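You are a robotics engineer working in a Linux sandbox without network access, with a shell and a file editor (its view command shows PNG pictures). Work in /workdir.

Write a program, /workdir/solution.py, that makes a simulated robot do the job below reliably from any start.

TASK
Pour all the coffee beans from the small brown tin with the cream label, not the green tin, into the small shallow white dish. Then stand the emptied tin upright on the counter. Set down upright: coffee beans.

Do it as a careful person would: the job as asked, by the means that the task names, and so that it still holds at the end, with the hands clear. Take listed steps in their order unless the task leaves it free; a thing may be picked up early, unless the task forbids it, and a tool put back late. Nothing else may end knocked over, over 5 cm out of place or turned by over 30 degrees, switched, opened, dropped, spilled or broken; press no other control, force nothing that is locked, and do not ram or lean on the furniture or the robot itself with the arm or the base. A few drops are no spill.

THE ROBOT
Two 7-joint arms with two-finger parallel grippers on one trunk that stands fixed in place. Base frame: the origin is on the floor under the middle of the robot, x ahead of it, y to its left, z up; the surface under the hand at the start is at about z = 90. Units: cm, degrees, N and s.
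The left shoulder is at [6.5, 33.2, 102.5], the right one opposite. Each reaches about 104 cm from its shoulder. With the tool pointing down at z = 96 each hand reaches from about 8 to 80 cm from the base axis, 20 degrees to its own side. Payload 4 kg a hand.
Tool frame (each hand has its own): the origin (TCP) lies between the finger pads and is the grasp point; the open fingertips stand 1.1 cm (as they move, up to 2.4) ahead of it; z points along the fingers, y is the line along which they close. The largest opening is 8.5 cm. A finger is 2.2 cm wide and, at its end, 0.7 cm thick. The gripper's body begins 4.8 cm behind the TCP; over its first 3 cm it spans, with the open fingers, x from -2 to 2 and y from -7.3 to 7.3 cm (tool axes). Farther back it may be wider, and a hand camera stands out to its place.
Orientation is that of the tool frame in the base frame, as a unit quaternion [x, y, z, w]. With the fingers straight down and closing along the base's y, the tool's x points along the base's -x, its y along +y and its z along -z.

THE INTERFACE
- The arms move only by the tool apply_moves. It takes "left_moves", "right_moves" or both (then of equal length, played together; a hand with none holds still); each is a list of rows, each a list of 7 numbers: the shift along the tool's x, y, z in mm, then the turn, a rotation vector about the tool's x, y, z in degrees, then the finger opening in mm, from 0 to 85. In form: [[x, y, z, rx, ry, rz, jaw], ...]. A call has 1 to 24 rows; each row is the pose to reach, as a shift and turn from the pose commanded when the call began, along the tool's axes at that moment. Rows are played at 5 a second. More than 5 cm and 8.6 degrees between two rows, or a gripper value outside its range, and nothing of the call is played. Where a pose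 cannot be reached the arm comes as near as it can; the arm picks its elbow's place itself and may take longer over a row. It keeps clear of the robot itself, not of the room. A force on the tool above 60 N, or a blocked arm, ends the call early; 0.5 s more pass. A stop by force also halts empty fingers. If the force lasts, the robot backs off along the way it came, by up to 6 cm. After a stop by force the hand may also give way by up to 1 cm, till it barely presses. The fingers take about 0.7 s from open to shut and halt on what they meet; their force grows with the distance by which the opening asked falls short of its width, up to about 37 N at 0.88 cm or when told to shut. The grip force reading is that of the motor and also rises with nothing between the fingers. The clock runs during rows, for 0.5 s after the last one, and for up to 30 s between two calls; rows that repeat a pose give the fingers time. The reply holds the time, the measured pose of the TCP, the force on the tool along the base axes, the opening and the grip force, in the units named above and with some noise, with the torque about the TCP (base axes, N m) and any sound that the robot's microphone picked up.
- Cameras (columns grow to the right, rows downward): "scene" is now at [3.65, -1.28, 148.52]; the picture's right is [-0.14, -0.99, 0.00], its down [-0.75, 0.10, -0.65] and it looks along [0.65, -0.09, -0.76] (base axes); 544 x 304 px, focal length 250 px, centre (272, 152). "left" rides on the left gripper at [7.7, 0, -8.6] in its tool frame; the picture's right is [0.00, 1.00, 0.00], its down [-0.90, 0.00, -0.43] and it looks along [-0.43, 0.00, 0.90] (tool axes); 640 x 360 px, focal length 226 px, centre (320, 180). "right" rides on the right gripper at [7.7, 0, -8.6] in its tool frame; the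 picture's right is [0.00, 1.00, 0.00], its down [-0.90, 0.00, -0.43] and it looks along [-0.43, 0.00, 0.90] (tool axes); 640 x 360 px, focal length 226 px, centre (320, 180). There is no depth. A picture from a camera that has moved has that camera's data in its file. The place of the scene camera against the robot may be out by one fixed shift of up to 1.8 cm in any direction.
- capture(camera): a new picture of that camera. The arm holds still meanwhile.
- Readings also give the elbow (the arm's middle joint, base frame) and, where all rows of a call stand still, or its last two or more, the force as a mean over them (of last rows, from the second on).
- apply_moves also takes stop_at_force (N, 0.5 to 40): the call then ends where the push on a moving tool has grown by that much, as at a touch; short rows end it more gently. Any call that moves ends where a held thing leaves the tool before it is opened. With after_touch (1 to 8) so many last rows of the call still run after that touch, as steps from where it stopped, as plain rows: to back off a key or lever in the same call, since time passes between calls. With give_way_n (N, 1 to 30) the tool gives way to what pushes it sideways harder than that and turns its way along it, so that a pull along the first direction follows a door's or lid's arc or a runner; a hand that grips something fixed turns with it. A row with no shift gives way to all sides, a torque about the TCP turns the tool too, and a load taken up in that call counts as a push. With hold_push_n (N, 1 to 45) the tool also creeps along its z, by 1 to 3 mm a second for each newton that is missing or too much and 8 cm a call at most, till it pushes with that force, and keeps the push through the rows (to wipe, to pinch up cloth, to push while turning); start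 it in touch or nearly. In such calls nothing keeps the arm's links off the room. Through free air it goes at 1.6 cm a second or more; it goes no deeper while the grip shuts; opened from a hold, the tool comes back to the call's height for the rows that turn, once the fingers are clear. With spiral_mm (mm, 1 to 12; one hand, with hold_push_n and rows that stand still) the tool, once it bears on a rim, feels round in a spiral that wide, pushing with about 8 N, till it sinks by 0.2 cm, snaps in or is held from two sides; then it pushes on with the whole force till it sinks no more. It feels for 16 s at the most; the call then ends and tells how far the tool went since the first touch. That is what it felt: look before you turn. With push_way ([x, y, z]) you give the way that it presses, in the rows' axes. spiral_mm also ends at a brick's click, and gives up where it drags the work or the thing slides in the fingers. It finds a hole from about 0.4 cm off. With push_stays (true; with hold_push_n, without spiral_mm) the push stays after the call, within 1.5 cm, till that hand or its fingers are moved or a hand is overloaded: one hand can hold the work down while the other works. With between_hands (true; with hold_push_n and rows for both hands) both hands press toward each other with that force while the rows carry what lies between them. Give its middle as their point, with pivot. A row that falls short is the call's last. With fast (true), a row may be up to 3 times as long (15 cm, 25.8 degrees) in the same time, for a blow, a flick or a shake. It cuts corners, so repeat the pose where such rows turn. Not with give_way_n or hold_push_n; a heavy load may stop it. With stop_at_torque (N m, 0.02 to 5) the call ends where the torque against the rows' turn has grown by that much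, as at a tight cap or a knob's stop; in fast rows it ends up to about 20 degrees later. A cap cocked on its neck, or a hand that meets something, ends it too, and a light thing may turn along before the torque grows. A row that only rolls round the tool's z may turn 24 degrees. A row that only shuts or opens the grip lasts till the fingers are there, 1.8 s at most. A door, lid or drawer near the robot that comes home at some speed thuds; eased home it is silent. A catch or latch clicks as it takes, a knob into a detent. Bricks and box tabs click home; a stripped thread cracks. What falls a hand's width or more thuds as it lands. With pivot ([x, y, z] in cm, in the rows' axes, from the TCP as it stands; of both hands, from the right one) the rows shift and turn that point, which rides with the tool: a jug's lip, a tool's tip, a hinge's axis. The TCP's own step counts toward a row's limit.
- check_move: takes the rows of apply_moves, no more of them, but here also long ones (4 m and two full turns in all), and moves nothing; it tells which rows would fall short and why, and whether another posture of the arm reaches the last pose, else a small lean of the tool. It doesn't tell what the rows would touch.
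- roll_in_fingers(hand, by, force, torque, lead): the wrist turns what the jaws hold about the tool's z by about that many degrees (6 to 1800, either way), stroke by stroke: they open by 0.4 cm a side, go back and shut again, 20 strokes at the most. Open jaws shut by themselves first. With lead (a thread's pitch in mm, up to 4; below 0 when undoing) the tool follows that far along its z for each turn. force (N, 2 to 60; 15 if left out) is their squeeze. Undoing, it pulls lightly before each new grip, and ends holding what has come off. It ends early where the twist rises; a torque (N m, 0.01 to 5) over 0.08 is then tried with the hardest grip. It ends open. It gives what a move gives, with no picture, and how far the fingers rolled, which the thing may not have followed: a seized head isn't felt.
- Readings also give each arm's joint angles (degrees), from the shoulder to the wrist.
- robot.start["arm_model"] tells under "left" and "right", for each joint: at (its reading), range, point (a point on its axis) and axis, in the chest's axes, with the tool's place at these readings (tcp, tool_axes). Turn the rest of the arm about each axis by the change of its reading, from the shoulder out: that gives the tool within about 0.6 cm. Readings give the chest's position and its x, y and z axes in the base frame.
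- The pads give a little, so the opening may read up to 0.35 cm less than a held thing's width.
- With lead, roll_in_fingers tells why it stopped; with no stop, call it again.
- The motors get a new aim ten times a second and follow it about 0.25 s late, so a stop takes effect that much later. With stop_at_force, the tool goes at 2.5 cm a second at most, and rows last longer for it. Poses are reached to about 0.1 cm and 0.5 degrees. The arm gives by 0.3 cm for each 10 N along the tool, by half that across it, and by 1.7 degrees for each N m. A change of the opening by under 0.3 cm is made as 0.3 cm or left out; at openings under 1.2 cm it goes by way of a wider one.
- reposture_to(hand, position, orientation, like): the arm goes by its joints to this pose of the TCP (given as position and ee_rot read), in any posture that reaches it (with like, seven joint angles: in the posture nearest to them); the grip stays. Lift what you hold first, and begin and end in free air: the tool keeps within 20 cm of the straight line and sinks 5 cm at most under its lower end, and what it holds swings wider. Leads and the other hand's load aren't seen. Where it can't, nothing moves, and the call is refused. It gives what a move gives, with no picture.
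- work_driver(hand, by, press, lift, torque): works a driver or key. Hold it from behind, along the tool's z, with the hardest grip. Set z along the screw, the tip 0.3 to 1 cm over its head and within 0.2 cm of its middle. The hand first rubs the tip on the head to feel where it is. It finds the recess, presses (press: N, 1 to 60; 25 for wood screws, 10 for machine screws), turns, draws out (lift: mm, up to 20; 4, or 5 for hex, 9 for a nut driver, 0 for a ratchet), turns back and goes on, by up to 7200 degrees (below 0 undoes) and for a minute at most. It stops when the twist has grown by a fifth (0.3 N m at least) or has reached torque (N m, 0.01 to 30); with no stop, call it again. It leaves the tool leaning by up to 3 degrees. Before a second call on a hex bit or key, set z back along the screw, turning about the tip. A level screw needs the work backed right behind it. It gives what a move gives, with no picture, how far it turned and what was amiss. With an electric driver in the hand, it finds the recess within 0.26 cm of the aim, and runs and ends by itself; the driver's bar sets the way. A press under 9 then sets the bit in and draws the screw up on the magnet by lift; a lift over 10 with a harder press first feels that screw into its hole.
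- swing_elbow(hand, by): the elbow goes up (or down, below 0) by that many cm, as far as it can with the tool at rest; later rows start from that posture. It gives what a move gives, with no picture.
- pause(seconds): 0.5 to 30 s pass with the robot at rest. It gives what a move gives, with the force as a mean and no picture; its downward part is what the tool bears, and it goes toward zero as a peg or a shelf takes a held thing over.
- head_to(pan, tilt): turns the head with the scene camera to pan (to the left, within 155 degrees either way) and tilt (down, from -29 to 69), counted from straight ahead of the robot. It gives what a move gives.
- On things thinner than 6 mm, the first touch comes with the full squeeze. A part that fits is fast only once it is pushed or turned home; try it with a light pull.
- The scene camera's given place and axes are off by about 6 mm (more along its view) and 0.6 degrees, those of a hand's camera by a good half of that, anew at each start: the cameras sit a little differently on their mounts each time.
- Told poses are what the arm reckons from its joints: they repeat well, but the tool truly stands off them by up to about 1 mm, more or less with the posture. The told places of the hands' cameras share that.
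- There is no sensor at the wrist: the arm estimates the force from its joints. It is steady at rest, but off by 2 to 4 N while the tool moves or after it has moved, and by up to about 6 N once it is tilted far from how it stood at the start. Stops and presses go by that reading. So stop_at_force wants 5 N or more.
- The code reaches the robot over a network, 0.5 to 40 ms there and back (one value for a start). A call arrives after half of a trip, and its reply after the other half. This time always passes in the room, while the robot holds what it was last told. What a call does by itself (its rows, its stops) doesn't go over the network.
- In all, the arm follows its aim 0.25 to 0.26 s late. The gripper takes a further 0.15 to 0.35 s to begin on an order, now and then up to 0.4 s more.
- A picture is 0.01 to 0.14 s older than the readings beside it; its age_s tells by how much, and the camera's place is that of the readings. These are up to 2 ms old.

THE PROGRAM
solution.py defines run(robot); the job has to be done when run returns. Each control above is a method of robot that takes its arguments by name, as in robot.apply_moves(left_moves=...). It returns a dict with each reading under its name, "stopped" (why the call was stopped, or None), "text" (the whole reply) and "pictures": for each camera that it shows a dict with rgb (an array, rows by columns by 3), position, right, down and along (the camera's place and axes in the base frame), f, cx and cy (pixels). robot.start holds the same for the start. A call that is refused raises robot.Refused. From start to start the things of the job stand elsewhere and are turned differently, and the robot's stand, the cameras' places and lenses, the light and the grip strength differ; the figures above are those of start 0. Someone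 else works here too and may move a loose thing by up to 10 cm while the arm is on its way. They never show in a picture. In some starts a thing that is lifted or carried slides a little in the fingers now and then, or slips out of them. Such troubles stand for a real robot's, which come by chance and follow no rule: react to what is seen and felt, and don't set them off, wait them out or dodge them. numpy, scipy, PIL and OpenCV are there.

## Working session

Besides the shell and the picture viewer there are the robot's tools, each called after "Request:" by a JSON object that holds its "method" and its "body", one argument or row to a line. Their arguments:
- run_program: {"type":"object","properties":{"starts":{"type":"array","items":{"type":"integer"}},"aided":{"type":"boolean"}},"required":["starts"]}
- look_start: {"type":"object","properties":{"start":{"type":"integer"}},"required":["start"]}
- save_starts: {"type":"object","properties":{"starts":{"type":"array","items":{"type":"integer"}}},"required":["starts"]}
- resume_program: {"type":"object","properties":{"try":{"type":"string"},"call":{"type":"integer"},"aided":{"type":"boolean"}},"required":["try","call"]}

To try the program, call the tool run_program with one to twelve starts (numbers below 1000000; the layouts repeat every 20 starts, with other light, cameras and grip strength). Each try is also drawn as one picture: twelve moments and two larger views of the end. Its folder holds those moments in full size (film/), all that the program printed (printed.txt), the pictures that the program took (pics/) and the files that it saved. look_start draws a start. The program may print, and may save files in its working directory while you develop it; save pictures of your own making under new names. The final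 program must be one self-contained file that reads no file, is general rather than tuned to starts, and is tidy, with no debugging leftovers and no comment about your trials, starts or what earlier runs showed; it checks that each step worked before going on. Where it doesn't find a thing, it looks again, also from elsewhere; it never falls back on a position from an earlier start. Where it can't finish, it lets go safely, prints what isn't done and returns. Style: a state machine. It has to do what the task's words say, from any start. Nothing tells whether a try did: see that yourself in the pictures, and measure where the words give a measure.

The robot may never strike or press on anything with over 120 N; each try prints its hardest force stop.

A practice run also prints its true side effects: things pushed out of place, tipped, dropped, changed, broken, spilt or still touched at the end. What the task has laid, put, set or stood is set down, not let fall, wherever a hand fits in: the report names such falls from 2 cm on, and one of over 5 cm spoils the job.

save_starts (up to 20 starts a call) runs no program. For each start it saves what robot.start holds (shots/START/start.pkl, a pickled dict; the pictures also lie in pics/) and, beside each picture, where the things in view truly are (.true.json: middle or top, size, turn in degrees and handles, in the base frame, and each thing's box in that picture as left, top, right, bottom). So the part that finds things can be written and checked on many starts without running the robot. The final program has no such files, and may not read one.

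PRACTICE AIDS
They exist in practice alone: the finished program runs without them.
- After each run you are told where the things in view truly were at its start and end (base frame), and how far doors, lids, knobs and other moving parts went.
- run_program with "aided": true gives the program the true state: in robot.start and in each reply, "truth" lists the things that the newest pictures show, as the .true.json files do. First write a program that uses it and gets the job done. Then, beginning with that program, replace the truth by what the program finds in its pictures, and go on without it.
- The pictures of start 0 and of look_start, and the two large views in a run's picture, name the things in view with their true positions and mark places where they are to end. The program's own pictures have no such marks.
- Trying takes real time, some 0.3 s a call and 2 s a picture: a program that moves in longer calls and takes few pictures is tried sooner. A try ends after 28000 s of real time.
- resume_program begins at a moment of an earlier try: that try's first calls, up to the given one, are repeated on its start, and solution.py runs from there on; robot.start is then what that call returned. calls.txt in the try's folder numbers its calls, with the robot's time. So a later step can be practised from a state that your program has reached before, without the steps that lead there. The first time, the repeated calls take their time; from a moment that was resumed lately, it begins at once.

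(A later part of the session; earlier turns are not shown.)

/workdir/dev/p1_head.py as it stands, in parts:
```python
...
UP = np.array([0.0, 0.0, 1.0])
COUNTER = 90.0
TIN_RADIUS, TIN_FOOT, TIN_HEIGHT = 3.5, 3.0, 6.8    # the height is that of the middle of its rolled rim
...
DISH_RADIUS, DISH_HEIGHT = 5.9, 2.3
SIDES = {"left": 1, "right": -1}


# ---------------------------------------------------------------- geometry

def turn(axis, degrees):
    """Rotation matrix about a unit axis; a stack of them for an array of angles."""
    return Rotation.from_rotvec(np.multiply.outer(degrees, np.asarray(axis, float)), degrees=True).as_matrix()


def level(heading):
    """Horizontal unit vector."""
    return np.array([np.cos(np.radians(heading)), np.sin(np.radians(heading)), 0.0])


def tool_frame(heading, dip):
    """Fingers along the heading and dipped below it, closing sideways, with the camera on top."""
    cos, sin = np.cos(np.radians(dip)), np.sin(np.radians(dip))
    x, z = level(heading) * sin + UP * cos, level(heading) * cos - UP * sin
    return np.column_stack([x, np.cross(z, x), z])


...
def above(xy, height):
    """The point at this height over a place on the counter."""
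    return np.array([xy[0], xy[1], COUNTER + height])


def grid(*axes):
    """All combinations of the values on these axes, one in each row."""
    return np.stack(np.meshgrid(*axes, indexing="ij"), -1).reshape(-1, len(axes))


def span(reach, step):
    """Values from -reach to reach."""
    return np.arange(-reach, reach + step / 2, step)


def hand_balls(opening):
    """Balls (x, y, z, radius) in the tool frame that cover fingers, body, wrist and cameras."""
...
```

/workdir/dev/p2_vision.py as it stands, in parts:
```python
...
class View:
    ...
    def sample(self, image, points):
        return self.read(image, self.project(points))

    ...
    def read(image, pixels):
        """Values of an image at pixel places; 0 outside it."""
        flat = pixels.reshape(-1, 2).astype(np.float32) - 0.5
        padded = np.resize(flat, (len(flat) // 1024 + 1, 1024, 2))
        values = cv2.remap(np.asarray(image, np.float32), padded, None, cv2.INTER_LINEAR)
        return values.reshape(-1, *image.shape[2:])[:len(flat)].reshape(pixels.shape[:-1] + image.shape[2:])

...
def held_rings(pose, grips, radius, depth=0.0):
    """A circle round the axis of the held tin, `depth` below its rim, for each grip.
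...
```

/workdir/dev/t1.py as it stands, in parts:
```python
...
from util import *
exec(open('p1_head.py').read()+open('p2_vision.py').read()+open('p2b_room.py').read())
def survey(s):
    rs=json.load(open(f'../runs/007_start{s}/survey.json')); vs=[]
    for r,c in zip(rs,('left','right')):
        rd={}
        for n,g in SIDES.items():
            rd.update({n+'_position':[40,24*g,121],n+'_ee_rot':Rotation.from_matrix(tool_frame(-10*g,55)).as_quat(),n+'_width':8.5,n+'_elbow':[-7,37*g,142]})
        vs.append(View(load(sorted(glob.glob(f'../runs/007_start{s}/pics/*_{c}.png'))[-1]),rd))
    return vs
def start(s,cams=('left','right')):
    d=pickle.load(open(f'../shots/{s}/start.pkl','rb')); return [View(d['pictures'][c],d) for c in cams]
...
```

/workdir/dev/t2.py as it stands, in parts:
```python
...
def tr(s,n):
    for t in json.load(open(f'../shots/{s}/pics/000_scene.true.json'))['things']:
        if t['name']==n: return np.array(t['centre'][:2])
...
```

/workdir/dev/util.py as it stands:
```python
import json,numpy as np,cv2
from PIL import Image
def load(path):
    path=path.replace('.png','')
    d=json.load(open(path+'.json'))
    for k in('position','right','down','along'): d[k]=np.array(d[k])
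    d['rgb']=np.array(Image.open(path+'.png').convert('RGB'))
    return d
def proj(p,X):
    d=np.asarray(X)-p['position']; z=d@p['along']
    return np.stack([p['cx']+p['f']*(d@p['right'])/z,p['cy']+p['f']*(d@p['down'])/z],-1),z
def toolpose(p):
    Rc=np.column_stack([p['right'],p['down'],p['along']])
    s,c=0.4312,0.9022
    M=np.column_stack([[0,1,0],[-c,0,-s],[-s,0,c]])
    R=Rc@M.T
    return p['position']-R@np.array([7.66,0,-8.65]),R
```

```bash
cd /workdir/dev; cat > p2b_room.py <<'EOF'


class Room:
    """A map of how high things stand on the counter: each view carves away what lies before bare counter."""

    CELL, CORNER, SHAPE = 0.5, np.array([25.0, -85.0]), (160, 340)
    LEVELS = np.array([0, 1, DISH_HEIGHT, 3.5, 5, 6.5, 8, 10, 13, 17, 22, 36])

    def __init__(self):
        self.cells = self.CORNER + self.CELL * grid(*map(np.arange, self.SHAPE)).reshape(*self.SHAPE, 2)
        self.seen = np.full(self.SHAPE, self.LEVELS[-1])
        self.height = self.distances = self.front = None

    def add(self, view):
        bare = view.bare()
        for height in self.LEVELS[:-1]:
            points = np.dstack([self.cells, np.full(self.SHAPE, COUNTER + height)])
            self.seen[(view.sample(bare, points) > 0.5) & (self.seen > height)] = height

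    def settle(self, tin, dish):
        """Work out the obstacles: the dish by its shape, all that was seen beside it, but not the tin."""
        def within(place, radius):
            return np.linalg.norm(self.cells - place, axis=2) < radius

        height = np.where(within(tin, TIN_RADIUS + 1.7) | within(dish, DISH_RADIUS + 2.5), 0, self.seen)
        depth, across = self.cells[:, 0, 0], abs(self.cells[0, :, 1]) < 45
        rough = ((height[:, across] > 0).mean(1) > 0.6) & (depth < dish[0])
        self.front = depth[rough].max(initial=depth[0])
        height[depth < self.front + 2] = 0
        height = ndimage.grey_opening(height, 3)
        self.height = np.where(within(dish, DISH_RADIUS), DISH_HEIGHT, height)
        self.distances = np.dstack([ndimage.distance_transform_edt(self.height < top) for top in self.LEVELS[1:]])

    def gaps(self, centres, radii):
        """The gap between each ball and the nearest thing on the counter."""
        cell = np.clip(np.rint((centres[..., :2] - self.CORNER) / self.CELL), 0, np.array(self.SHAPE) - 1)
        aside = self.CELL * self.distances[tuple(np.moveaxis(cell.astype(int), -1, 0))]
        return np.hypot(aside, np.maximum(centres[..., 2:] - COUNTER - self.LEVELS[1:], 0)).min(-1) - radii
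EOF
cat > p3_plan.py <<'EOF'


# ---------------------------------------------------------------- planning

def joined(*paths):
    """One path from poses and paths."""
    return (np.vstack([positions for positions, _ in paths]),
            np.concatenate([rotations.reshape(-1, 3, 3) for _, rotations in paths]))


def refined(path, step, angle):
    """The path after its first pose, in steps no longer than these."""
    positions, rotations = path[0], Rotation.from_matrix(path[1])
    shifts, turns = np.diff(positions, axis=0), (rotations[:-1].inv() * rotations[1:]).as_rotvec()
    sizes = np.maximum(np.linalg.norm(shifts, axis=1) / step, np.degrees(np.linalg.norm(turns, axis=1)) / angle)
    counts = np.maximum(np.ceil(sizes), 1).astype(int)
    legs = np.repeat(np.arange(len(counts)), counts)
    shares = np.concatenate([np.arange(1, count + 1) / count for count in counts])[:, None]
    return (positions[legs] + shares * shifts[legs],
            (rotations[legs] * Rotation.from_rotvec(shares * turns[legs])).as_matrix())


def joint_angles(side, wrist, path):
    """The arm's joint angles along a path, with the elbow up and the wrist bent one way (1) or the other (-1)."""
    positions, rotations = joined(path)
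    sign = SIDES[side]
    reach = positions - HAND * rotations[:, :, 2] - SHOULDER * [1, sign, 1]
    yaw = np.arctan2(reach[:, 1], reach[:, 0])
    rise = np.arctan2(reach[:, 2], np.hypot(reach[:, 0], reach[:, 1]))
    elbow = np.arccos(np.clip(((reach ** 2).sum(1) - UPPER_ARM ** 2 - FOREARM ** 2) / (2 * UPPER_ARM * FOREARM), -1, 1))
    lean = np.pi / 2 - rise - np.arctan2(FOREARM * np.sin(elbow), UPPER_ARM + FOREARM * np.cos(elbow))
    forearm = Rotation.from_euler("ZY", np.column_stack([yaw, lean + elbow])).as_matrix()
    hand = forearm.transpose(0, 2, 1) @ rotations * [-1, -1, 1]
    twist = np.unwrap(np.arctan2(wrist * hand[:, 1, 2], wrist * hand[:, 0, 2]))
    roll = np.unwrap(np.arctan2(wrist * hand[:, 2, 1], -wrist * hand[:, 2, 0]))
    bend = wrist * np.arccos(np.clip(hand[:, 2, 2], -1, 1))
    return np.degrees(np.column_stack([-sign * yaw, lean, 0 * lean, elbow, sign * twist, bend, sign * roll]))


def holding(grip, rims, frames):
    """The tool's path that takes the middle of the held tin's rim through these points, turned by these frames."""
    rotations = frames @ tool_frame(0, grip[3])
    return rims - rotations @ grip[:3], rotations


def upright(grip, stands, height):
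    """The tool's path with the tin upright, this high over each stand: x, y and the hand's heading."""
    stands = np.atleast_2d(stands)
    rims = np.column_stack([stands[:, :2], np.full(len(stands), COUNTER + height + TIN_HEIGHT)])
    return holding(grip, rims, turn(UP, stands[:, 2]))


def approach(grip, stand):
    """The open hand's way to a standing tin: high above, before it, round it."""
    position, rotation = (part[0] for part in upright(grip, stand, 0))
    before = position - STAND_OFF * rotation[:, 2]
    return joined((before + HOVER * UP, rotation), (before, rotation), (position, rotation))


def tin_balls(grip):
    """Balls (x, y, z, radius) in the tool frame that cover the held tin's rim and foot."""
    here = np.zeros(3), np.eye(3)
    rings = [held_rings(here, grip[None], radius - 0.4, depth)[0, ::5]
             for radius, depth in ((TIN_RADIUS, 0.2), (TIN_FOOT, TIN_HEIGHT - 0.4))]
    return np.column_stack([np.vstack(rings), np.full(24, 0.5)])


def swept(path, balls):
    """The centres of these balls at each step of a path."""
    return path[0][:, None] + balls[:, :3] @ path[1].transpose(0, 2, 1)


def pouring(grip, dish, pour, tilts):
    """The tool's poses at these tilts of a pour: the hand's heading, and the heading toward which the tin tips."""
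    heading, way = pour
    tips = turn(level(way + 90), tilts)
    offsets, heights = (np.interp(tilts, LIP_PATH[:, 0], LIP_PATH[:, column]) for column in (1, 2))
    lips = above(dish, 0) + np.outer(offsets, level(way)) + np.outer(heights, UP)
    positions, rotations = holding(grip, lips - TIN_RADIUS * tips @ level(way), tips @ turn(UP, heading))
    balls = np.vstack([hand_balls(2 * TIN_RADIUS), tin_balls(grip)])
    centres, room = swept((positions, rotations), balls), balls[:, 3] + POUR_GAP
    aside = np.maximum(np.linalg.norm(centres[..., :2] - dish, axis=2) - DISH_RADIUS, 0)
    lowest = np.maximum(room, (aside < room) * (DISH_HEIGHT + np.sqrt(np.maximum(room ** 2 - aside ** 2, 0))))
    return positions + np.outer((COUNTER + lowest - centres[..., 2]).max(1).clip(0), UP), rotations


def pour_stand(dish, pour):
    """Where the tin hangs upright before and after a pour."""
    return np.append(dish + (LIP_PATH[0, 1] - TIN_RADIUS) * level(pour[1])[:2], pour[0])


class Planner:
    """Chooses ways for one arm and wrist posture by their cost: strained joints, narrow gaps and length."""

    HEADINGS = span(120, 10)
    LEAST = np.array([-120, -30, 0, 35, -150, 20, -150])
    MOST = np.array([120, 85, 0, 132, 150, 103, 150])

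    def __init__(self, room, side, wrist):
        self.room, self.side, self.wrist = room, side, wrist

    def cost(self, path, grip=None, touching=False):
        """The cost of a path with the tin in this grip, or with the open hand."""
        path = joined((path[0][0], path[1][0]), refined(joined((path[0][0], path[1][0]), path), 2.5, 12))
        angles = joint_angles(self.side, self.wrist, path) * [1, 1, 1, 1, 1, self.wrist, 1]
        cost = (((angles - angles.clip(self.LEAST, self.MOST)) / 8) ** 2).sum(1).max()
        balls = hand_balls(OPEN / 10) if grip is None else np.vstack([hand_balls(2 * TIN_RADIUS), tin_balls(grip)])
        centres = swept(path, balls)
        gaps = np.minimum(self.room.gaps(centres, balls[:, 3]), centres[..., 0] - balls[:, 3] - TRUNK)
        cost += (np.maximum((1.0 if touching else 2.5) - gaps.min(), 0) ** 2)
        if grip is not None:
            cost += max(self.room.front + 3 - path[0][:, 0].min(), 0) ** 2 / 2
        return cost

    def grasps(self, tin):
        """(cost, stand) for each heading from which the hand may take the tin, the best first."""
        stands = [np.append(tin, heading) for heading in self.HEADINGS]
        return ranked((self.cost(approach(GRIP, stand)), stand) for stand in stands)

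    def pours(self, grip, dish):
        """(cost, pour) for each way to pour, the best first."""
        pours = [(heading, heading + skew) for heading in self.HEADINGS for skew in (-75, -60, 60, 75)]
        return ranked((self.cost(pouring(grip, dish, pour, LIP_PATH[:, 0]), grip, True), pour) for pour in pours)

    def route(self, grip, start, end):
        """(cost, path) that carries the tin low over the counter from one stand to another."""
        def by(via):
            first, second = np.linalg.norm(via - start[:2]), np.linalg.norm(end[:2] - via)
            heading = start[2] + (end[2] - start[2]) * first / (first + second + 0.1)
            path = upright(grip, [start, [*via, heading], end], CARRY)
            return self.cost(path, grip) + 0.03 * (first + second) + 0.005 * abs(end[2] - start[2]), path

        middle = (start[:2] + end[:2]) / 2
        return ranked(map(by, middle + grid(span(15, 5), span(15, 7.5))))[0]

    def delivery(self, grip, start, dish, pours):
        """(cost, pour, path to it) for the tin that hangs at this stand."""
        def roughly(option):
            end = pour_stand(dish, option[1])
            return option[0] + 0.01 * abs(end[2] - start[2]) + 0.05 * np.linalg.norm(end[:2] - start[:2])

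        options = []
        for cost, pour in sorted(pours, key=roughly)[:3]:
            more, path = self.route(grip, start, pour_stand(dish, pour))
            options.append((cost + more, pour, path))
        return ranked(options)[0]


def ranked(options):
    return sorted(options, key=lambda option: option[0])
EOF
python3 - <<'EOF'
s=open('p1_head.py').read()
s=s.replace('''SIDES = {"left": 1, "right": -1}
''','''
SIDES = {"left": 1, "right": -1}
SHOULDER = np.array([6.0, 33.0, 102.5])
UPPER_ARM, FOREARM, HAND = 42.1, 31.4, 31.0
TRUNK = 13.0                                        # how far forward the trunk and shoulders stand
OPEN = 85                                           # mm

GRIP = np.array([2.52, 0.0, -0.86, 22.0])           # the intended grip, as held_rings takes it
STAND_OFF, HOVER = 8.0, 11.0                        # the hand comes from this far behind, and above that
CARRY = 3.5                                         # the tin's height over the counter while it is carried
POUR_GAP = 0.6
LIP_PATH = np.array([                               # tilt; the lip's offset from the dish's middle; its height
    (0, -8.0, CARRY + TIN_HEIGHT), (30, -5.0, 10.0), (60, -1.8, 7.2), (75, -1.2, 5.0),
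    (90, -1.0, 3.6), (105, -0.8, 3.8), (115, -0.8, 4.4), (130, -0.8, 5.8)])
''')
open('p1_head.py','w').write(s)
EOF
sed -i "s/open('p2b_room.py').read())/open('p2b_room.py').read()+open('p3_plan.py').read())/" t1.py
cat > t6.py <<'EOF'
from t2 import *
np.set_printoptions(precision=1,suppress=True,linewidth=200)
e=np.radians(22); print(tool_frame(0,22).T@np.array([0.2,0,2.8]))
ims=[]
for s in range(12):
    room=Room()
    for v in survey(s)+start(s): room.add(v)
    tin,dish=tr(s,'coffee bean cup'),tr(s,'butter dish')
    room.settle(tin,dish); t=time.time(); print(s,tin,dish,'front',room.front)
    ims.append(cv2.applyColorMap((np.sqrt(room.height/36)*255).astype('uint8'),cv2.COLORMAP_JET)[::-1,::-1,::-1])
    for side in SIDES:
        for wrist in (1,-1):
            P=Planner(room,side,wrist); gs=P.grasps(tin); ps=P.pours(GRIP,dish); o=[]
            for c,st in gs[:3]:
                c2,pour,path=P.delivery(GRIP,st,dish,ps); o.append((c+c2,c,st[2],pour))
            b=ranked(o)[0]
            print('   ',side,wrist,'best g',round(gs[0][0],1),gs[0][1][2],'best p',round(ps[0][0],1),np.array(ps[0][1]),'| total',np.array(b[:3]),np.array(b[3]))
    print(round(time.time()-t,1))
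Image.fromarray(np.vstack([np.hstack(ims[i:i+3]) for i in range(0,12,3)])).resize((1530,960),0).save('../pics/a.png')
EOF
python3 t6.py
```

```text
[ 2.7  0.  -0.9]
0 [60.4 32.8] [50.1  1.4] front 39.5
    left 1 best g 0.0 60.0 best p 9.9 [ 10. -65.] | total [27.7  0.  50. ] [  0. -75.]
    left -1 best g 0.0 40.0 best p 0.1 [ 40. 115.] | total [ 2.4  0.  60. ] [ -70. -130.]
    right 1 best g 0.0 10.0 best p 7.0 [ 0. 75.] | total [21.1  0.  10. ] [ 0. 75.]
    right -1 best g 0.0 10.0 best p 0.2 [ -30. -105.] | total [ 1.  0. 10.] [ -30. -105.]
1.1
1 [50.8 18.5] [47.3 -5.5] front 34.0
    left 1 best g 0.0 50.0 best p 8.3 [-100.  -25.] | total [28.3  0.  50. ] [-10. -85.]
    left -1 best g 0.0 40.0 best p 0.5 [ -90. -150.] | total [ 2.5  0.  60. ] [ -90. -150.]
    right 1 best g 1.4 80.0 best p 12.7 [90. 15.] | total [17.5  1.4 80. ] [90. 15.]
    right -1 best g 0.0 40.0 best p 2.2 [ -60. -135.] | total [ 4.4  0.  40. ] [ -60. -135.]
1.1
2 [65.6  2.5] [46.7  1.8] front 39.0
    left 1 best g 2.3 -50.0 best p 23.6 [-90. -15.] | total [ 50.2   2.3 -50. ] [-90. -15.]
    left -1 best g 0.0 -30.0 best p 0.2 [-110. -185.] | total [  1.6   0.  -40. ] [-110. -185.]
    right 1 best g 0.0 -30.0 best p 18.5 [10. 85.] | total [ 42.4   0.  -40. ] [20. 95.]
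    right -1 best g 0.0 -30.0 best p 0.1 [110. 185.] | total [  2.5   0.  -30. ] [100. 175.]
1.1
3 [58.7 19.3] [48.7 -7.2] front 39.5
    left 1 best g 0.0 -80.0 best p 5.6 [-10. -85.] | total [14.6  0.  40. ] [-10. -85.]
    left -1 best g 0.0 -80.0 best p 0.2 [20. 95.] | total [  0.7   0.  -60. ] [ -60. -135.]
    right 1 best g 0.0 -20.0 best p 17.3 [90. 15.] | total [ 56.2   0.  -20. ] [-30.  45.]
    right -1 best g 0.0 -20.0 best p 0.6 [ -60. -135.] | total [  1.8   0.  -20. ] [ -50. -125.]
1.1
4 [53.  24.6] [ 47.9 -18. ] front 39.0
    left 1 best g 0.0 60.0 best p 1.2 [-10. -85.] | total [ 6.1  0.1 50. ] [-20. -95.]
    left -1 best g 0.0 40.0 best p 0.1 [ -90. -165.] | total [ 1.9  0.  50. ] [ -70. -145.]
    right 1 best g 0.0 80.0 best p 19.8 [-50.  25.] | total [37.9  0.2 30. ] [-50.  25.]
    right -1 best g 0.0 30.0 best p 0.1 [ -70. -145.] | total [ 1.9  0.  50. ] [ -70. -145.]
1.2
5 [55.1 14.1] [ 46.8 -24. ] front 39.5
    left 1 best g 0.0 -90.0 best p 2.6 [-20. -95.] | total [ 4.1  0.  40. ] [-20. -95.]
    left -1 best g 0.0 -90.0 best p 0.1 [-100. -175.] | total [  1.1   0.  -70. ] [ -70. -145.]
    right 1 best g 0.0 -30.0 best p 26.3 [-50.  25.] | total [ 60.5   0.  -30. ] [-60.  15.]
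    right -1 best g 0.0 -30.0 best p 0.2 [ -80. -155.] | total [  1.4   0.  -30. ] [ -80. -155.]
1.2
6 [40.6  8.8] [ 49.8 -22.6] front 34.5
    left 1 best g 0.1 -110.0 best p 0.6 [-20. -95.] | total [   7.6    0.1 -110. ] [-80.  -5.]
    left -1 best g 0.0 -110.0 best p 0.4 [ -60. -135.] | total [   2.7    0.  -100. ] [-50.  25.]
    right 1 best g 0.0 110.0 best p 6.0 [-50.  25.] | total [333.2   0.  100. ] [-40.  35.]
    right -1 best g 0.0 90.0 best p 2.0 [ -60. -135.] | total [ 6.7  0.  90. ] [ 40. 100.]
1.2
7 [58.8 27.5] [51.3 -5.4] front 39.5
    left 1 best g 0.0 50.0 best p 2.3 [  0. -75.] | total [ 7.6  0.  50. ] [  0. -75.]
    left -1 best g 0.0 30.0 best p 0.1 [ -60. -135.] | total [ 1.5  0.  40. ] [ -50. -125.]
    right 1 best g 0.0 30.0 best p 6.0 [-20.  55.] | total [15.8  0.2 70. ] [80.  5.]
    right -1 best g 0.0 30.0 best p 0.2 [ -50. -125.] | total [ 1.3  0.  40. ] [ -40. -115.]
1.2
8 [71.8  1. ] [ 47.2 -18. ] front 39.5
    left 1 best g 4.7 -50.0 best p 3.1 [-10. -85.] | total [ 98.    4.7 -50. ] [-30. -90.]
    left -1 best g 3.2 -40.0 best p 0.1 [-100. -175.] | total [  5.2   3.2 -40. ] [ -70. -145.]
    right 1 best g 3.5 -40.0 best p 27.1 [-50.  25.] | total [ 57.6   3.5 -40. ] [-50.  25.]
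    right -1 best g 3.5 -40.0 best p 0.1 [ -70. -145.] | total [  5.5   3.5 -40. ] [ -70. -145.]
1.1
9 [65.2 -3.6] [44.9  1. ] front 39.0
    left 1 best g 0.0 0.0 best p 34.3 [-100.  -25.] | total [88.8  0.   0. ] [-10. -85.]
    left -1 best g 0.0 -40.0 best p 0.6 [-110. -185.] | total [  1.2   0.  -40. ] [-110. -185.]
    right 1 best g 0.0 -40.0 best p 32.7 [10. 85.] | total [ 62.   0. -20.] [20. 95.]
    right -1 best g 0.0 -40.0 best p 0.5 [110. 185.] | total [  3.3   0.  -20. ] [100. 175.]
1.1
10 [73.7  1.4] [58.5  5.8] front 44.5
    left 1 best g 2.4 -40.0 best p 1.9 [ 20. -55.] | total [  9.    2.4 -40. ] [-70.   5.]
    left -1 best g 0.6 -30.0 best p 0.1 [-20.  55.] | total [  2.2   0.6 -30. ] [ -40. -115.]
    right 1 best g 0.6 -30.0 best p 1.1 [ 0. 75.] | total [  4.4   0.6 -30. ] [-10.  65.]
    right -1 best g 0.6 -30.0 best p 0.1 [-10. -85.] | total [  2.7   0.6 -30. ] [-20. -95.]
1.2
11 [67.6  9.8] [51.1 23.3] front 39.0
    left 1 best g 5.8 10.0 best p 6.3 [ 40. -35.] | total [20.4  5.8 10. ] [ 50. -25.]
    left -1 best g 1.5 -20.0 best p 0.2 [ 70. 145.] | total [  3.    1.5 -20. ] [ 70. 145.]
    right 1 best g 1.4 -20.0 best p 0.5 [20. 95.] | total [  3.5   1.4 -20. ] [20. 95.]
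    right -1 best g 1.4 -20.0 best p 0.1 [  0. -75.] | total [  2.9   1.4 -20. ] [ 70. 145.]
1.2
```

```bash
cd /workdir/dev; python3 - <<'EOF'
s=open('p3_plan.py').read()
s=s.replace('''    """The path after its first pose, in steps no longer than these."""''','''    """The path in steps no longer than these."""''')
s=s.replace('''    legs = np.repeat(np.arange(len(counts)), counts)
    shares = np.concatenate([np.arange(1, count + 1) / count for count in counts])[:, None]
''','''    legs = np.append(0, np.repeat(np.arange(len(counts)), counts))
    shares = np.concatenate([[0], *(np.arange(1, count + 1) / count for count in counts)])[:, None]
''')
s=s.replace('''def refined(''','''def part(path, steps):
    """One pose of a path, or a stretch of it."""
    return path[0][steps], path[1][steps]


def refined(''')
s=s.replace('''    position, rotation = (part[0] for part in upright(grip, stand, 0))''','''    position, rotation = part(upright(grip, stand, 0), 0)''')
s=s[:s.index('class Planner')]+'''def ranked(options):
    return sorted(options, key=lambda option: option[0])


class Planner:
    """Chooses one arm's ways by their cost: strained joints, narrow gaps and length."""

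    HEADINGS = span(120, 10)
    LEAST = np.array([-110, -30, 0, 35, -150, -103, -150])
    MOST = np.array([60, 85, 0, 132, 150, -20, 150])

    def __init__(self, room, side):
        self.room, self.side = room, side

    def cost(self, path, grip=None, wanted_gap=2.5):
        """The cost of a path with the tin in this grip, or with the open hand."""
        path = refined(path, 2.5, 12)
        angles = joint_angles(self.side, WRIST_UP, path)
        cost = (((angles - angles.clip(self.LEAST, self.MOST)) / 8) ** 2).sum(1).max()
        balls = hand_balls(OPEN / 10) if grip is None else np.vstack([hand_balls(2 * TIN_RADIUS), tin_balls(grip)])
        centres = swept(path, balls)
        gaps = np.minimum(self.room.gaps(centres, balls[:, 3]), centres[..., 0] - balls[:, 3] - TRUNK)
        cost += max(wanted_gap - gaps.min(), 0) ** 2
        if grip is not None:
            cost += max(self.room.front + 3 - path[0][:, 0].min(), 0) ** 2 / 2
        return cost

    def grasps(self, tin):
        """(cost, stand) for each heading from which the hand may take the tin, the best first."""
        stands = [np.append(tin, heading) for heading in self.HEADINGS]
        return ranked((self.cost(approach(GRIP, stand)), stand) for stand in stands)

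    def pours(self, grip, dish):
        """(cost, pour) for each way to pour; the lower the tin is as the beans run, the better."""
        def cost(pour):
            path = pouring(grip, dish, pour, LIP_PATH[:, 0])
            running = path[0][LIP_PATH[:, 0] >= 90, 2].mean() - COUNTER
            return self.cost(path, grip, 0.6) + self.cost(part(path, slice(0, 2)), grip) / 4 + running - 8

        pours = [(heading, heading + skew) for heading in self.HEADINGS for skew in (-75, -60, -50, 50, 60, 75)]
        return [(cost(pour), pour) for pour in pours]

    def route(self, grip, start, end):
        """(cost, stands) of the way on which to carry the tin, low over the counter, from one stand to another."""
        def by(via):
            first, second = np.linalg.norm(via - start[:2]), np.linalg.norm(end[:2] - via)
            stands = np.array([start, [*via, start[2] + (end[2] - start[2]) * first / (first + second + 0.1)], end])
            length = 0.03 * (first + second) + 0.005 * abs(end[2] - start[2])
            return self.cost(upright(grip, stands, CARRY), grip) + length, stands

        return ranked(map(by, (start[:2] + end[:2]) / 2 + grid(span(15, 5), span(15, 7.5))))[0]

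    def deliveries(self, grip, start, dish, pours):
        """(cost, stands, pour) for the best few ways to carry the tin from this stand and pour."""
        def roughly(option):
            end = pour_stand(dish, option[1])
            return option[0] + 0.01 * abs(end[2] - start[2]) + 0.05 * np.linalg.norm(end[:2] - start[:2])

        options = []
        for cost, pour in sorted(pours, key=roughly)[:5]:
            more, stands = self.route(grip, start, pour_stand(dish, pour))
            options.append((cost + more, stands, pour))
        return ranked(options)

    def jobs(self, tin, dish):
        """(cost, side, stands, pour) for the best few ways to do the whole job."""
        pours = self.pours(GRIP, dish)
        across = 0.03 * max(-SIDES[self.side] * (tin[1] + dish[1]), 0)
        return [(across + cost + more, self.side, stands, pour) for cost, start in self.grasps(tin)[:4]
                for more, stands, pour in self.deliveries(GRIP, start, dish, pours)[:2]]

    def resting_place(self, grip, start):
        """The stands on the way to a free place for the tin, from which the open hand can back away."""
        def cost(stand):
            gap = self.room.gaps(above(stand, 0), TIN_RADIUS)
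            return (self.cost(approach(grip, stand)) + max(5 - gap, 0) ** 2 + max(self.room.front + 7 - stand[0], 0) ** 2
                    + 0.1 * np.linalg.norm(stand[:2] - start[:2]) + 0.01 * abs(stand[2] - start[2]))

        stands = ranked((cost(stand), stand) for stand in start + grid(span(12, 3), span(12, 3), span(25, 25)))
        routes = [(cost, *self.route(grip, start, stand)) for cost, stand in stands[:3]]
        return min(routes, key=lambda route: route[0] + route[1])[2]
'''
s=s.replace("and the wrist bent one way (1) or the other (-1)","and the wrist bent as given")
open('p3_plan.py','w').write(s)
s=open('p1_head.py').read()
s=s.replace('''TRUNK = 13.0 ''','''WRIST_DOWN, WRIST_UP = 1, -1                        # the two postures in which the wrist reaches a pose
TRUNK = 13.0 ''').replace("2.52, 0.0, -0.86","2.7, 0.0, -0.9")
open('p1_head.py','w').write(s)
EOF
cat > t6.py <<'EOF'
from t2 import *
np.set_printoptions(precision=1,suppress=True,linewidth=200)
ims=[]
for s in range(12):
    room=Room()
    for v in survey(s)+start(s): room.add(v)
    tin,dish=tr(s,'coffee bean cup'),tr(s,'butter dish')
    room.settle(tin,dish); t=time.time(); print(s,tin,dish,'front',room.front)
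    ims.append(cv2.applyColorMap((np.sqrt(room.height/36)*255).astype('uint8'),cv2.COLORMAP_JET)[::-1,::-1,::-1])
    for side in SIDES:
        P=Planner(room,side); c,_,st,pour=ranked(P.jobs(tin,dish))[0]
        path=pouring(GRIP,dish,pour,np.array([90,105,115,130.])); 
        lip=[ (held_rings(part(path,i),GRIP[None],3.5)[0][:,2].min()-90) for i in range(4)]
        print('   ',side,round(c,1),*st,np.array(pour),'lip',np.array(lip),'rest',P.resting_place(GRIP,st[-1])[-1],round(time.time()-t,1))
Image.fromarray(np.vstack([np.hstack(ims[i:i+3]) for i in range(0,12,3)])).resize((1530,960),0).save('../pics/a.png')
EOF
python3 t6.py
```

```text
0 [60.4 32.8] [50.1  1.4] front 39.5
    left 3.2 [60.4 32.8 60. ] [ 58.9   6.5 -52.6] [ 57.5  10.2 -70. ] [ -70. -130.] lip [3.8 3.8 4.4 5.8] rest [ 57.5  13.2 -70. ] 0.7
    right 3.7 [60.4 32.8 60. ] [59.7 -1.6 77.7] [58.9 -6.  80. ] [ 80. 140.] lip [3.8 3.8 4.4 5.8] rest [ 58.9 -12.   80. ] 1.4
1 [50.8 18.5] [47.3 -5.5] front 34.0
    left 3.1 [50.8 18.5 60. ] [ 59.    9.4 -25. ] [ 57.3   0.2 -90. ] [ -90. -150.] lip [3.8 3.8 4.4 5.8] rest [ 57.3   6.2 -65. ] 0.7
    right 6.6 [50.8 18.5 40. ] [ 58.1   3.1 -45.8] [ 55.4   2.6 -60. ] [ -60. -135.] lip [4.9 4.7 4.6 5.8] rest [ 58.4   5.6 -35. ] 1.3
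2 [65.6  2.5] [46.7  1.8] front 39.0
    left 2.8 [ 65.6   2.5 -40. ] [ 61.9   1.6 -74.5] [  58.2    0.8 -110. ] [-110. -185.] lip [4.9 4.7 4.6 5.8] rest [ 58.2  -8.2 -85. ] 0.7
    right 3.6 [ 65.6   2.5 -20. ] [61.9  1.6 39.2] [ 58.2   0.8 100. ] [100. 175.] lip [4.9 4.7 4.6 5.8] rest [ 58.2  -8.2 100. ] 1.3
3 [58.7 19.3] [48.7 -7.2] front 39.5
    left 1.4 [ 58.7  19.3 -80. ] [ 53.7   8.9 -85. ] [ 58.7  -1.5 -90. ] [ -90. -150.] lip [3.8 3.8 4.4 5.8] rest [ 61.7  -1.5 -65. ] 0.7
    right 3.6 [58.7 19.3 40. ] [ 61.6 -13.9  56.2] [ 54.5 -17.2  60. ] [ 60. 120.] lip [3.8 3.8 4.4 5.8] rest [ 54.5 -20.2  60. ] 1.3
4 [53.  24.6] [ 47.9 -18. ] front 39.0
    left 3.0 [53.  24.6 50. ] [ 60.7  -1.8 -41.1] [ 58.3 -13.1 -80. ] [ -80. -155.] lip [4.9 4.7 4.6 5.8] rest [ 58.3  -7.1 -80. ] 0.7
    right 3.3 [53.  24.6 50. ] [ 60.2   6.6 -11.7] [ 57.3 -11.4 -70. ] [ -70. -145.] lip [4.9 4.7 4.6 5.8] rest [ 60.3 -11.4 -45. ] 1.4
5 [55.1 14.1] [ 46.8 -24. ] front 39.5
    left 2.5 [ 55.1  14.1 -90. ] [ 56.5  -3.5 -90. ] [ 57.9 -21.  -90. ] [ -90. -165.] lip [4.9 4.7 4.6 5.8] rest [ 57.9 -15.  -90. ] 0.7
    right 2.8 [55.1 14.1 30. ] [56.2  5.  -0.2] [ 57.2 -19.1 -80. ] [ -80. -155.] lip [4.9 4.7 4.6 5.8] rest [ 60.2 -16.1 -55. ] 1.3
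6 [40.6  8.8] [ 49.8 -22.6] front 34.5
    left 5.8 [ 40.6   8.8 -90. ] [ 40.   -9.3 -70.1] [ 39.4 -27.5 -50. ] [-50.  25.] lip [4.9 4.7 4.6 5.8] rest [ 42.4 -36.5 -75. ] 0.7
    right 5.3 [ 40.6   8.8 100. ] [54.2 -1.2 24. ] [ 47.8 -11.3 -30. ] [-30. -80.] lip [3.6 3.8 4.4 5.8] rest [ 53.8  -8.3 -55. ] 1.3
7 [58.8 27.5] [51.3 -5.4] front 39.5
    left 2.5 [58.8 27.5 40. ] [ 64.5   7.2 -50.3] [ 60.1   2.  -80. ] [ -80. -140.] lip [3.8 3.8 4.4 5.8] rest [ 57.1   8.  -80. ] 0.6
    right 3.6 [58.8 27.5 40. ] [ 62.5   8.8 -17.6] [ 56.2   5.  -40. ] [ -40. -115.] lip [4.9 4.7 4.6 5.8] rest [ 62.2   5.  -40. ] 1.3
8 [71.8  1. ] [ 47.2 -18. ] front 39.5
    left 7.4 [ 71.8   1.  -40. ] [ 64.7   1.4 -52.1] [ 57.6 -13.1 -80. ] [ -80. -155.] lip [4.9 4.7 4.6 5.8] rest [ 57.6  -7.1 -80. ] 0.7
    right 7.4 [ 71.8   1.  -40. ] [ 64.2   2.3 -49.8] [ 56.6 -11.4 -70. ] [ -70. -145.] lip [4.9 4.7 4.6 5.8] rest [ 59.6  -8.4 -45. ] 1.3
9 [65.2 -3.6] [44.9  1. ] front 39.0
    left 2.2 [ 65.2  -3.6 -40. ] [ 60.8  -1.8 -74.6] [  56.4   -0.  -110. ] [-110. -185.] lip [4.9 4.7 4.6 5.8] rest [ 59.4  -6.  -85. ] 0.6
    right 4.2 [ 65.2  -3.6 -10. ] [60.8 -1.8 44.4] [ 56.4  -0.  100. ] [100. 175.] lip [4.9 4.7 4.6 5.8] rest [59.4 -0.  75. ] 1.3
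10 [73.7  1.4] [58.5  5.8] front 44.5
    left 3.5 [ 73.7   1.4 -30. ] [ 68.5   8.8 -35. ] [ 63.4  16.2 -40. ] [ -40. -115.] lip [4.9 4.7 4.6 5.8] rest [ 63.4  19.2 -40. ] 0.6
    right 3.9 [ 73.7   1.4 -30. ] [68.5 -1.6  4.7] [63.4 -4.6 40. ] [ 40. 115.] lip [4.9 4.7 4.6 5.8] rest [63.4 -7.6 40. ] 1.3
11 [67.6  9.8] [51.1 23.3] front 39.0
    left 4.0 [ 67.6   9.8 -20. ] [64.1 13.3 24.5] [60.5 16.7 70. ] [ 70. 145.] lip [4.9 4.7 4.6 5.8] rest [60.5 10.7 45. ] 0.6
    right 5.6 [ 67.6   9.8 -20. ] [64.1 13.3 24.5] [60.5 16.7 70. ] [ 70. 145.] lip [4.9 4.7 4.6 5.8] rest [60.5 10.7 70. ] 1.2
```

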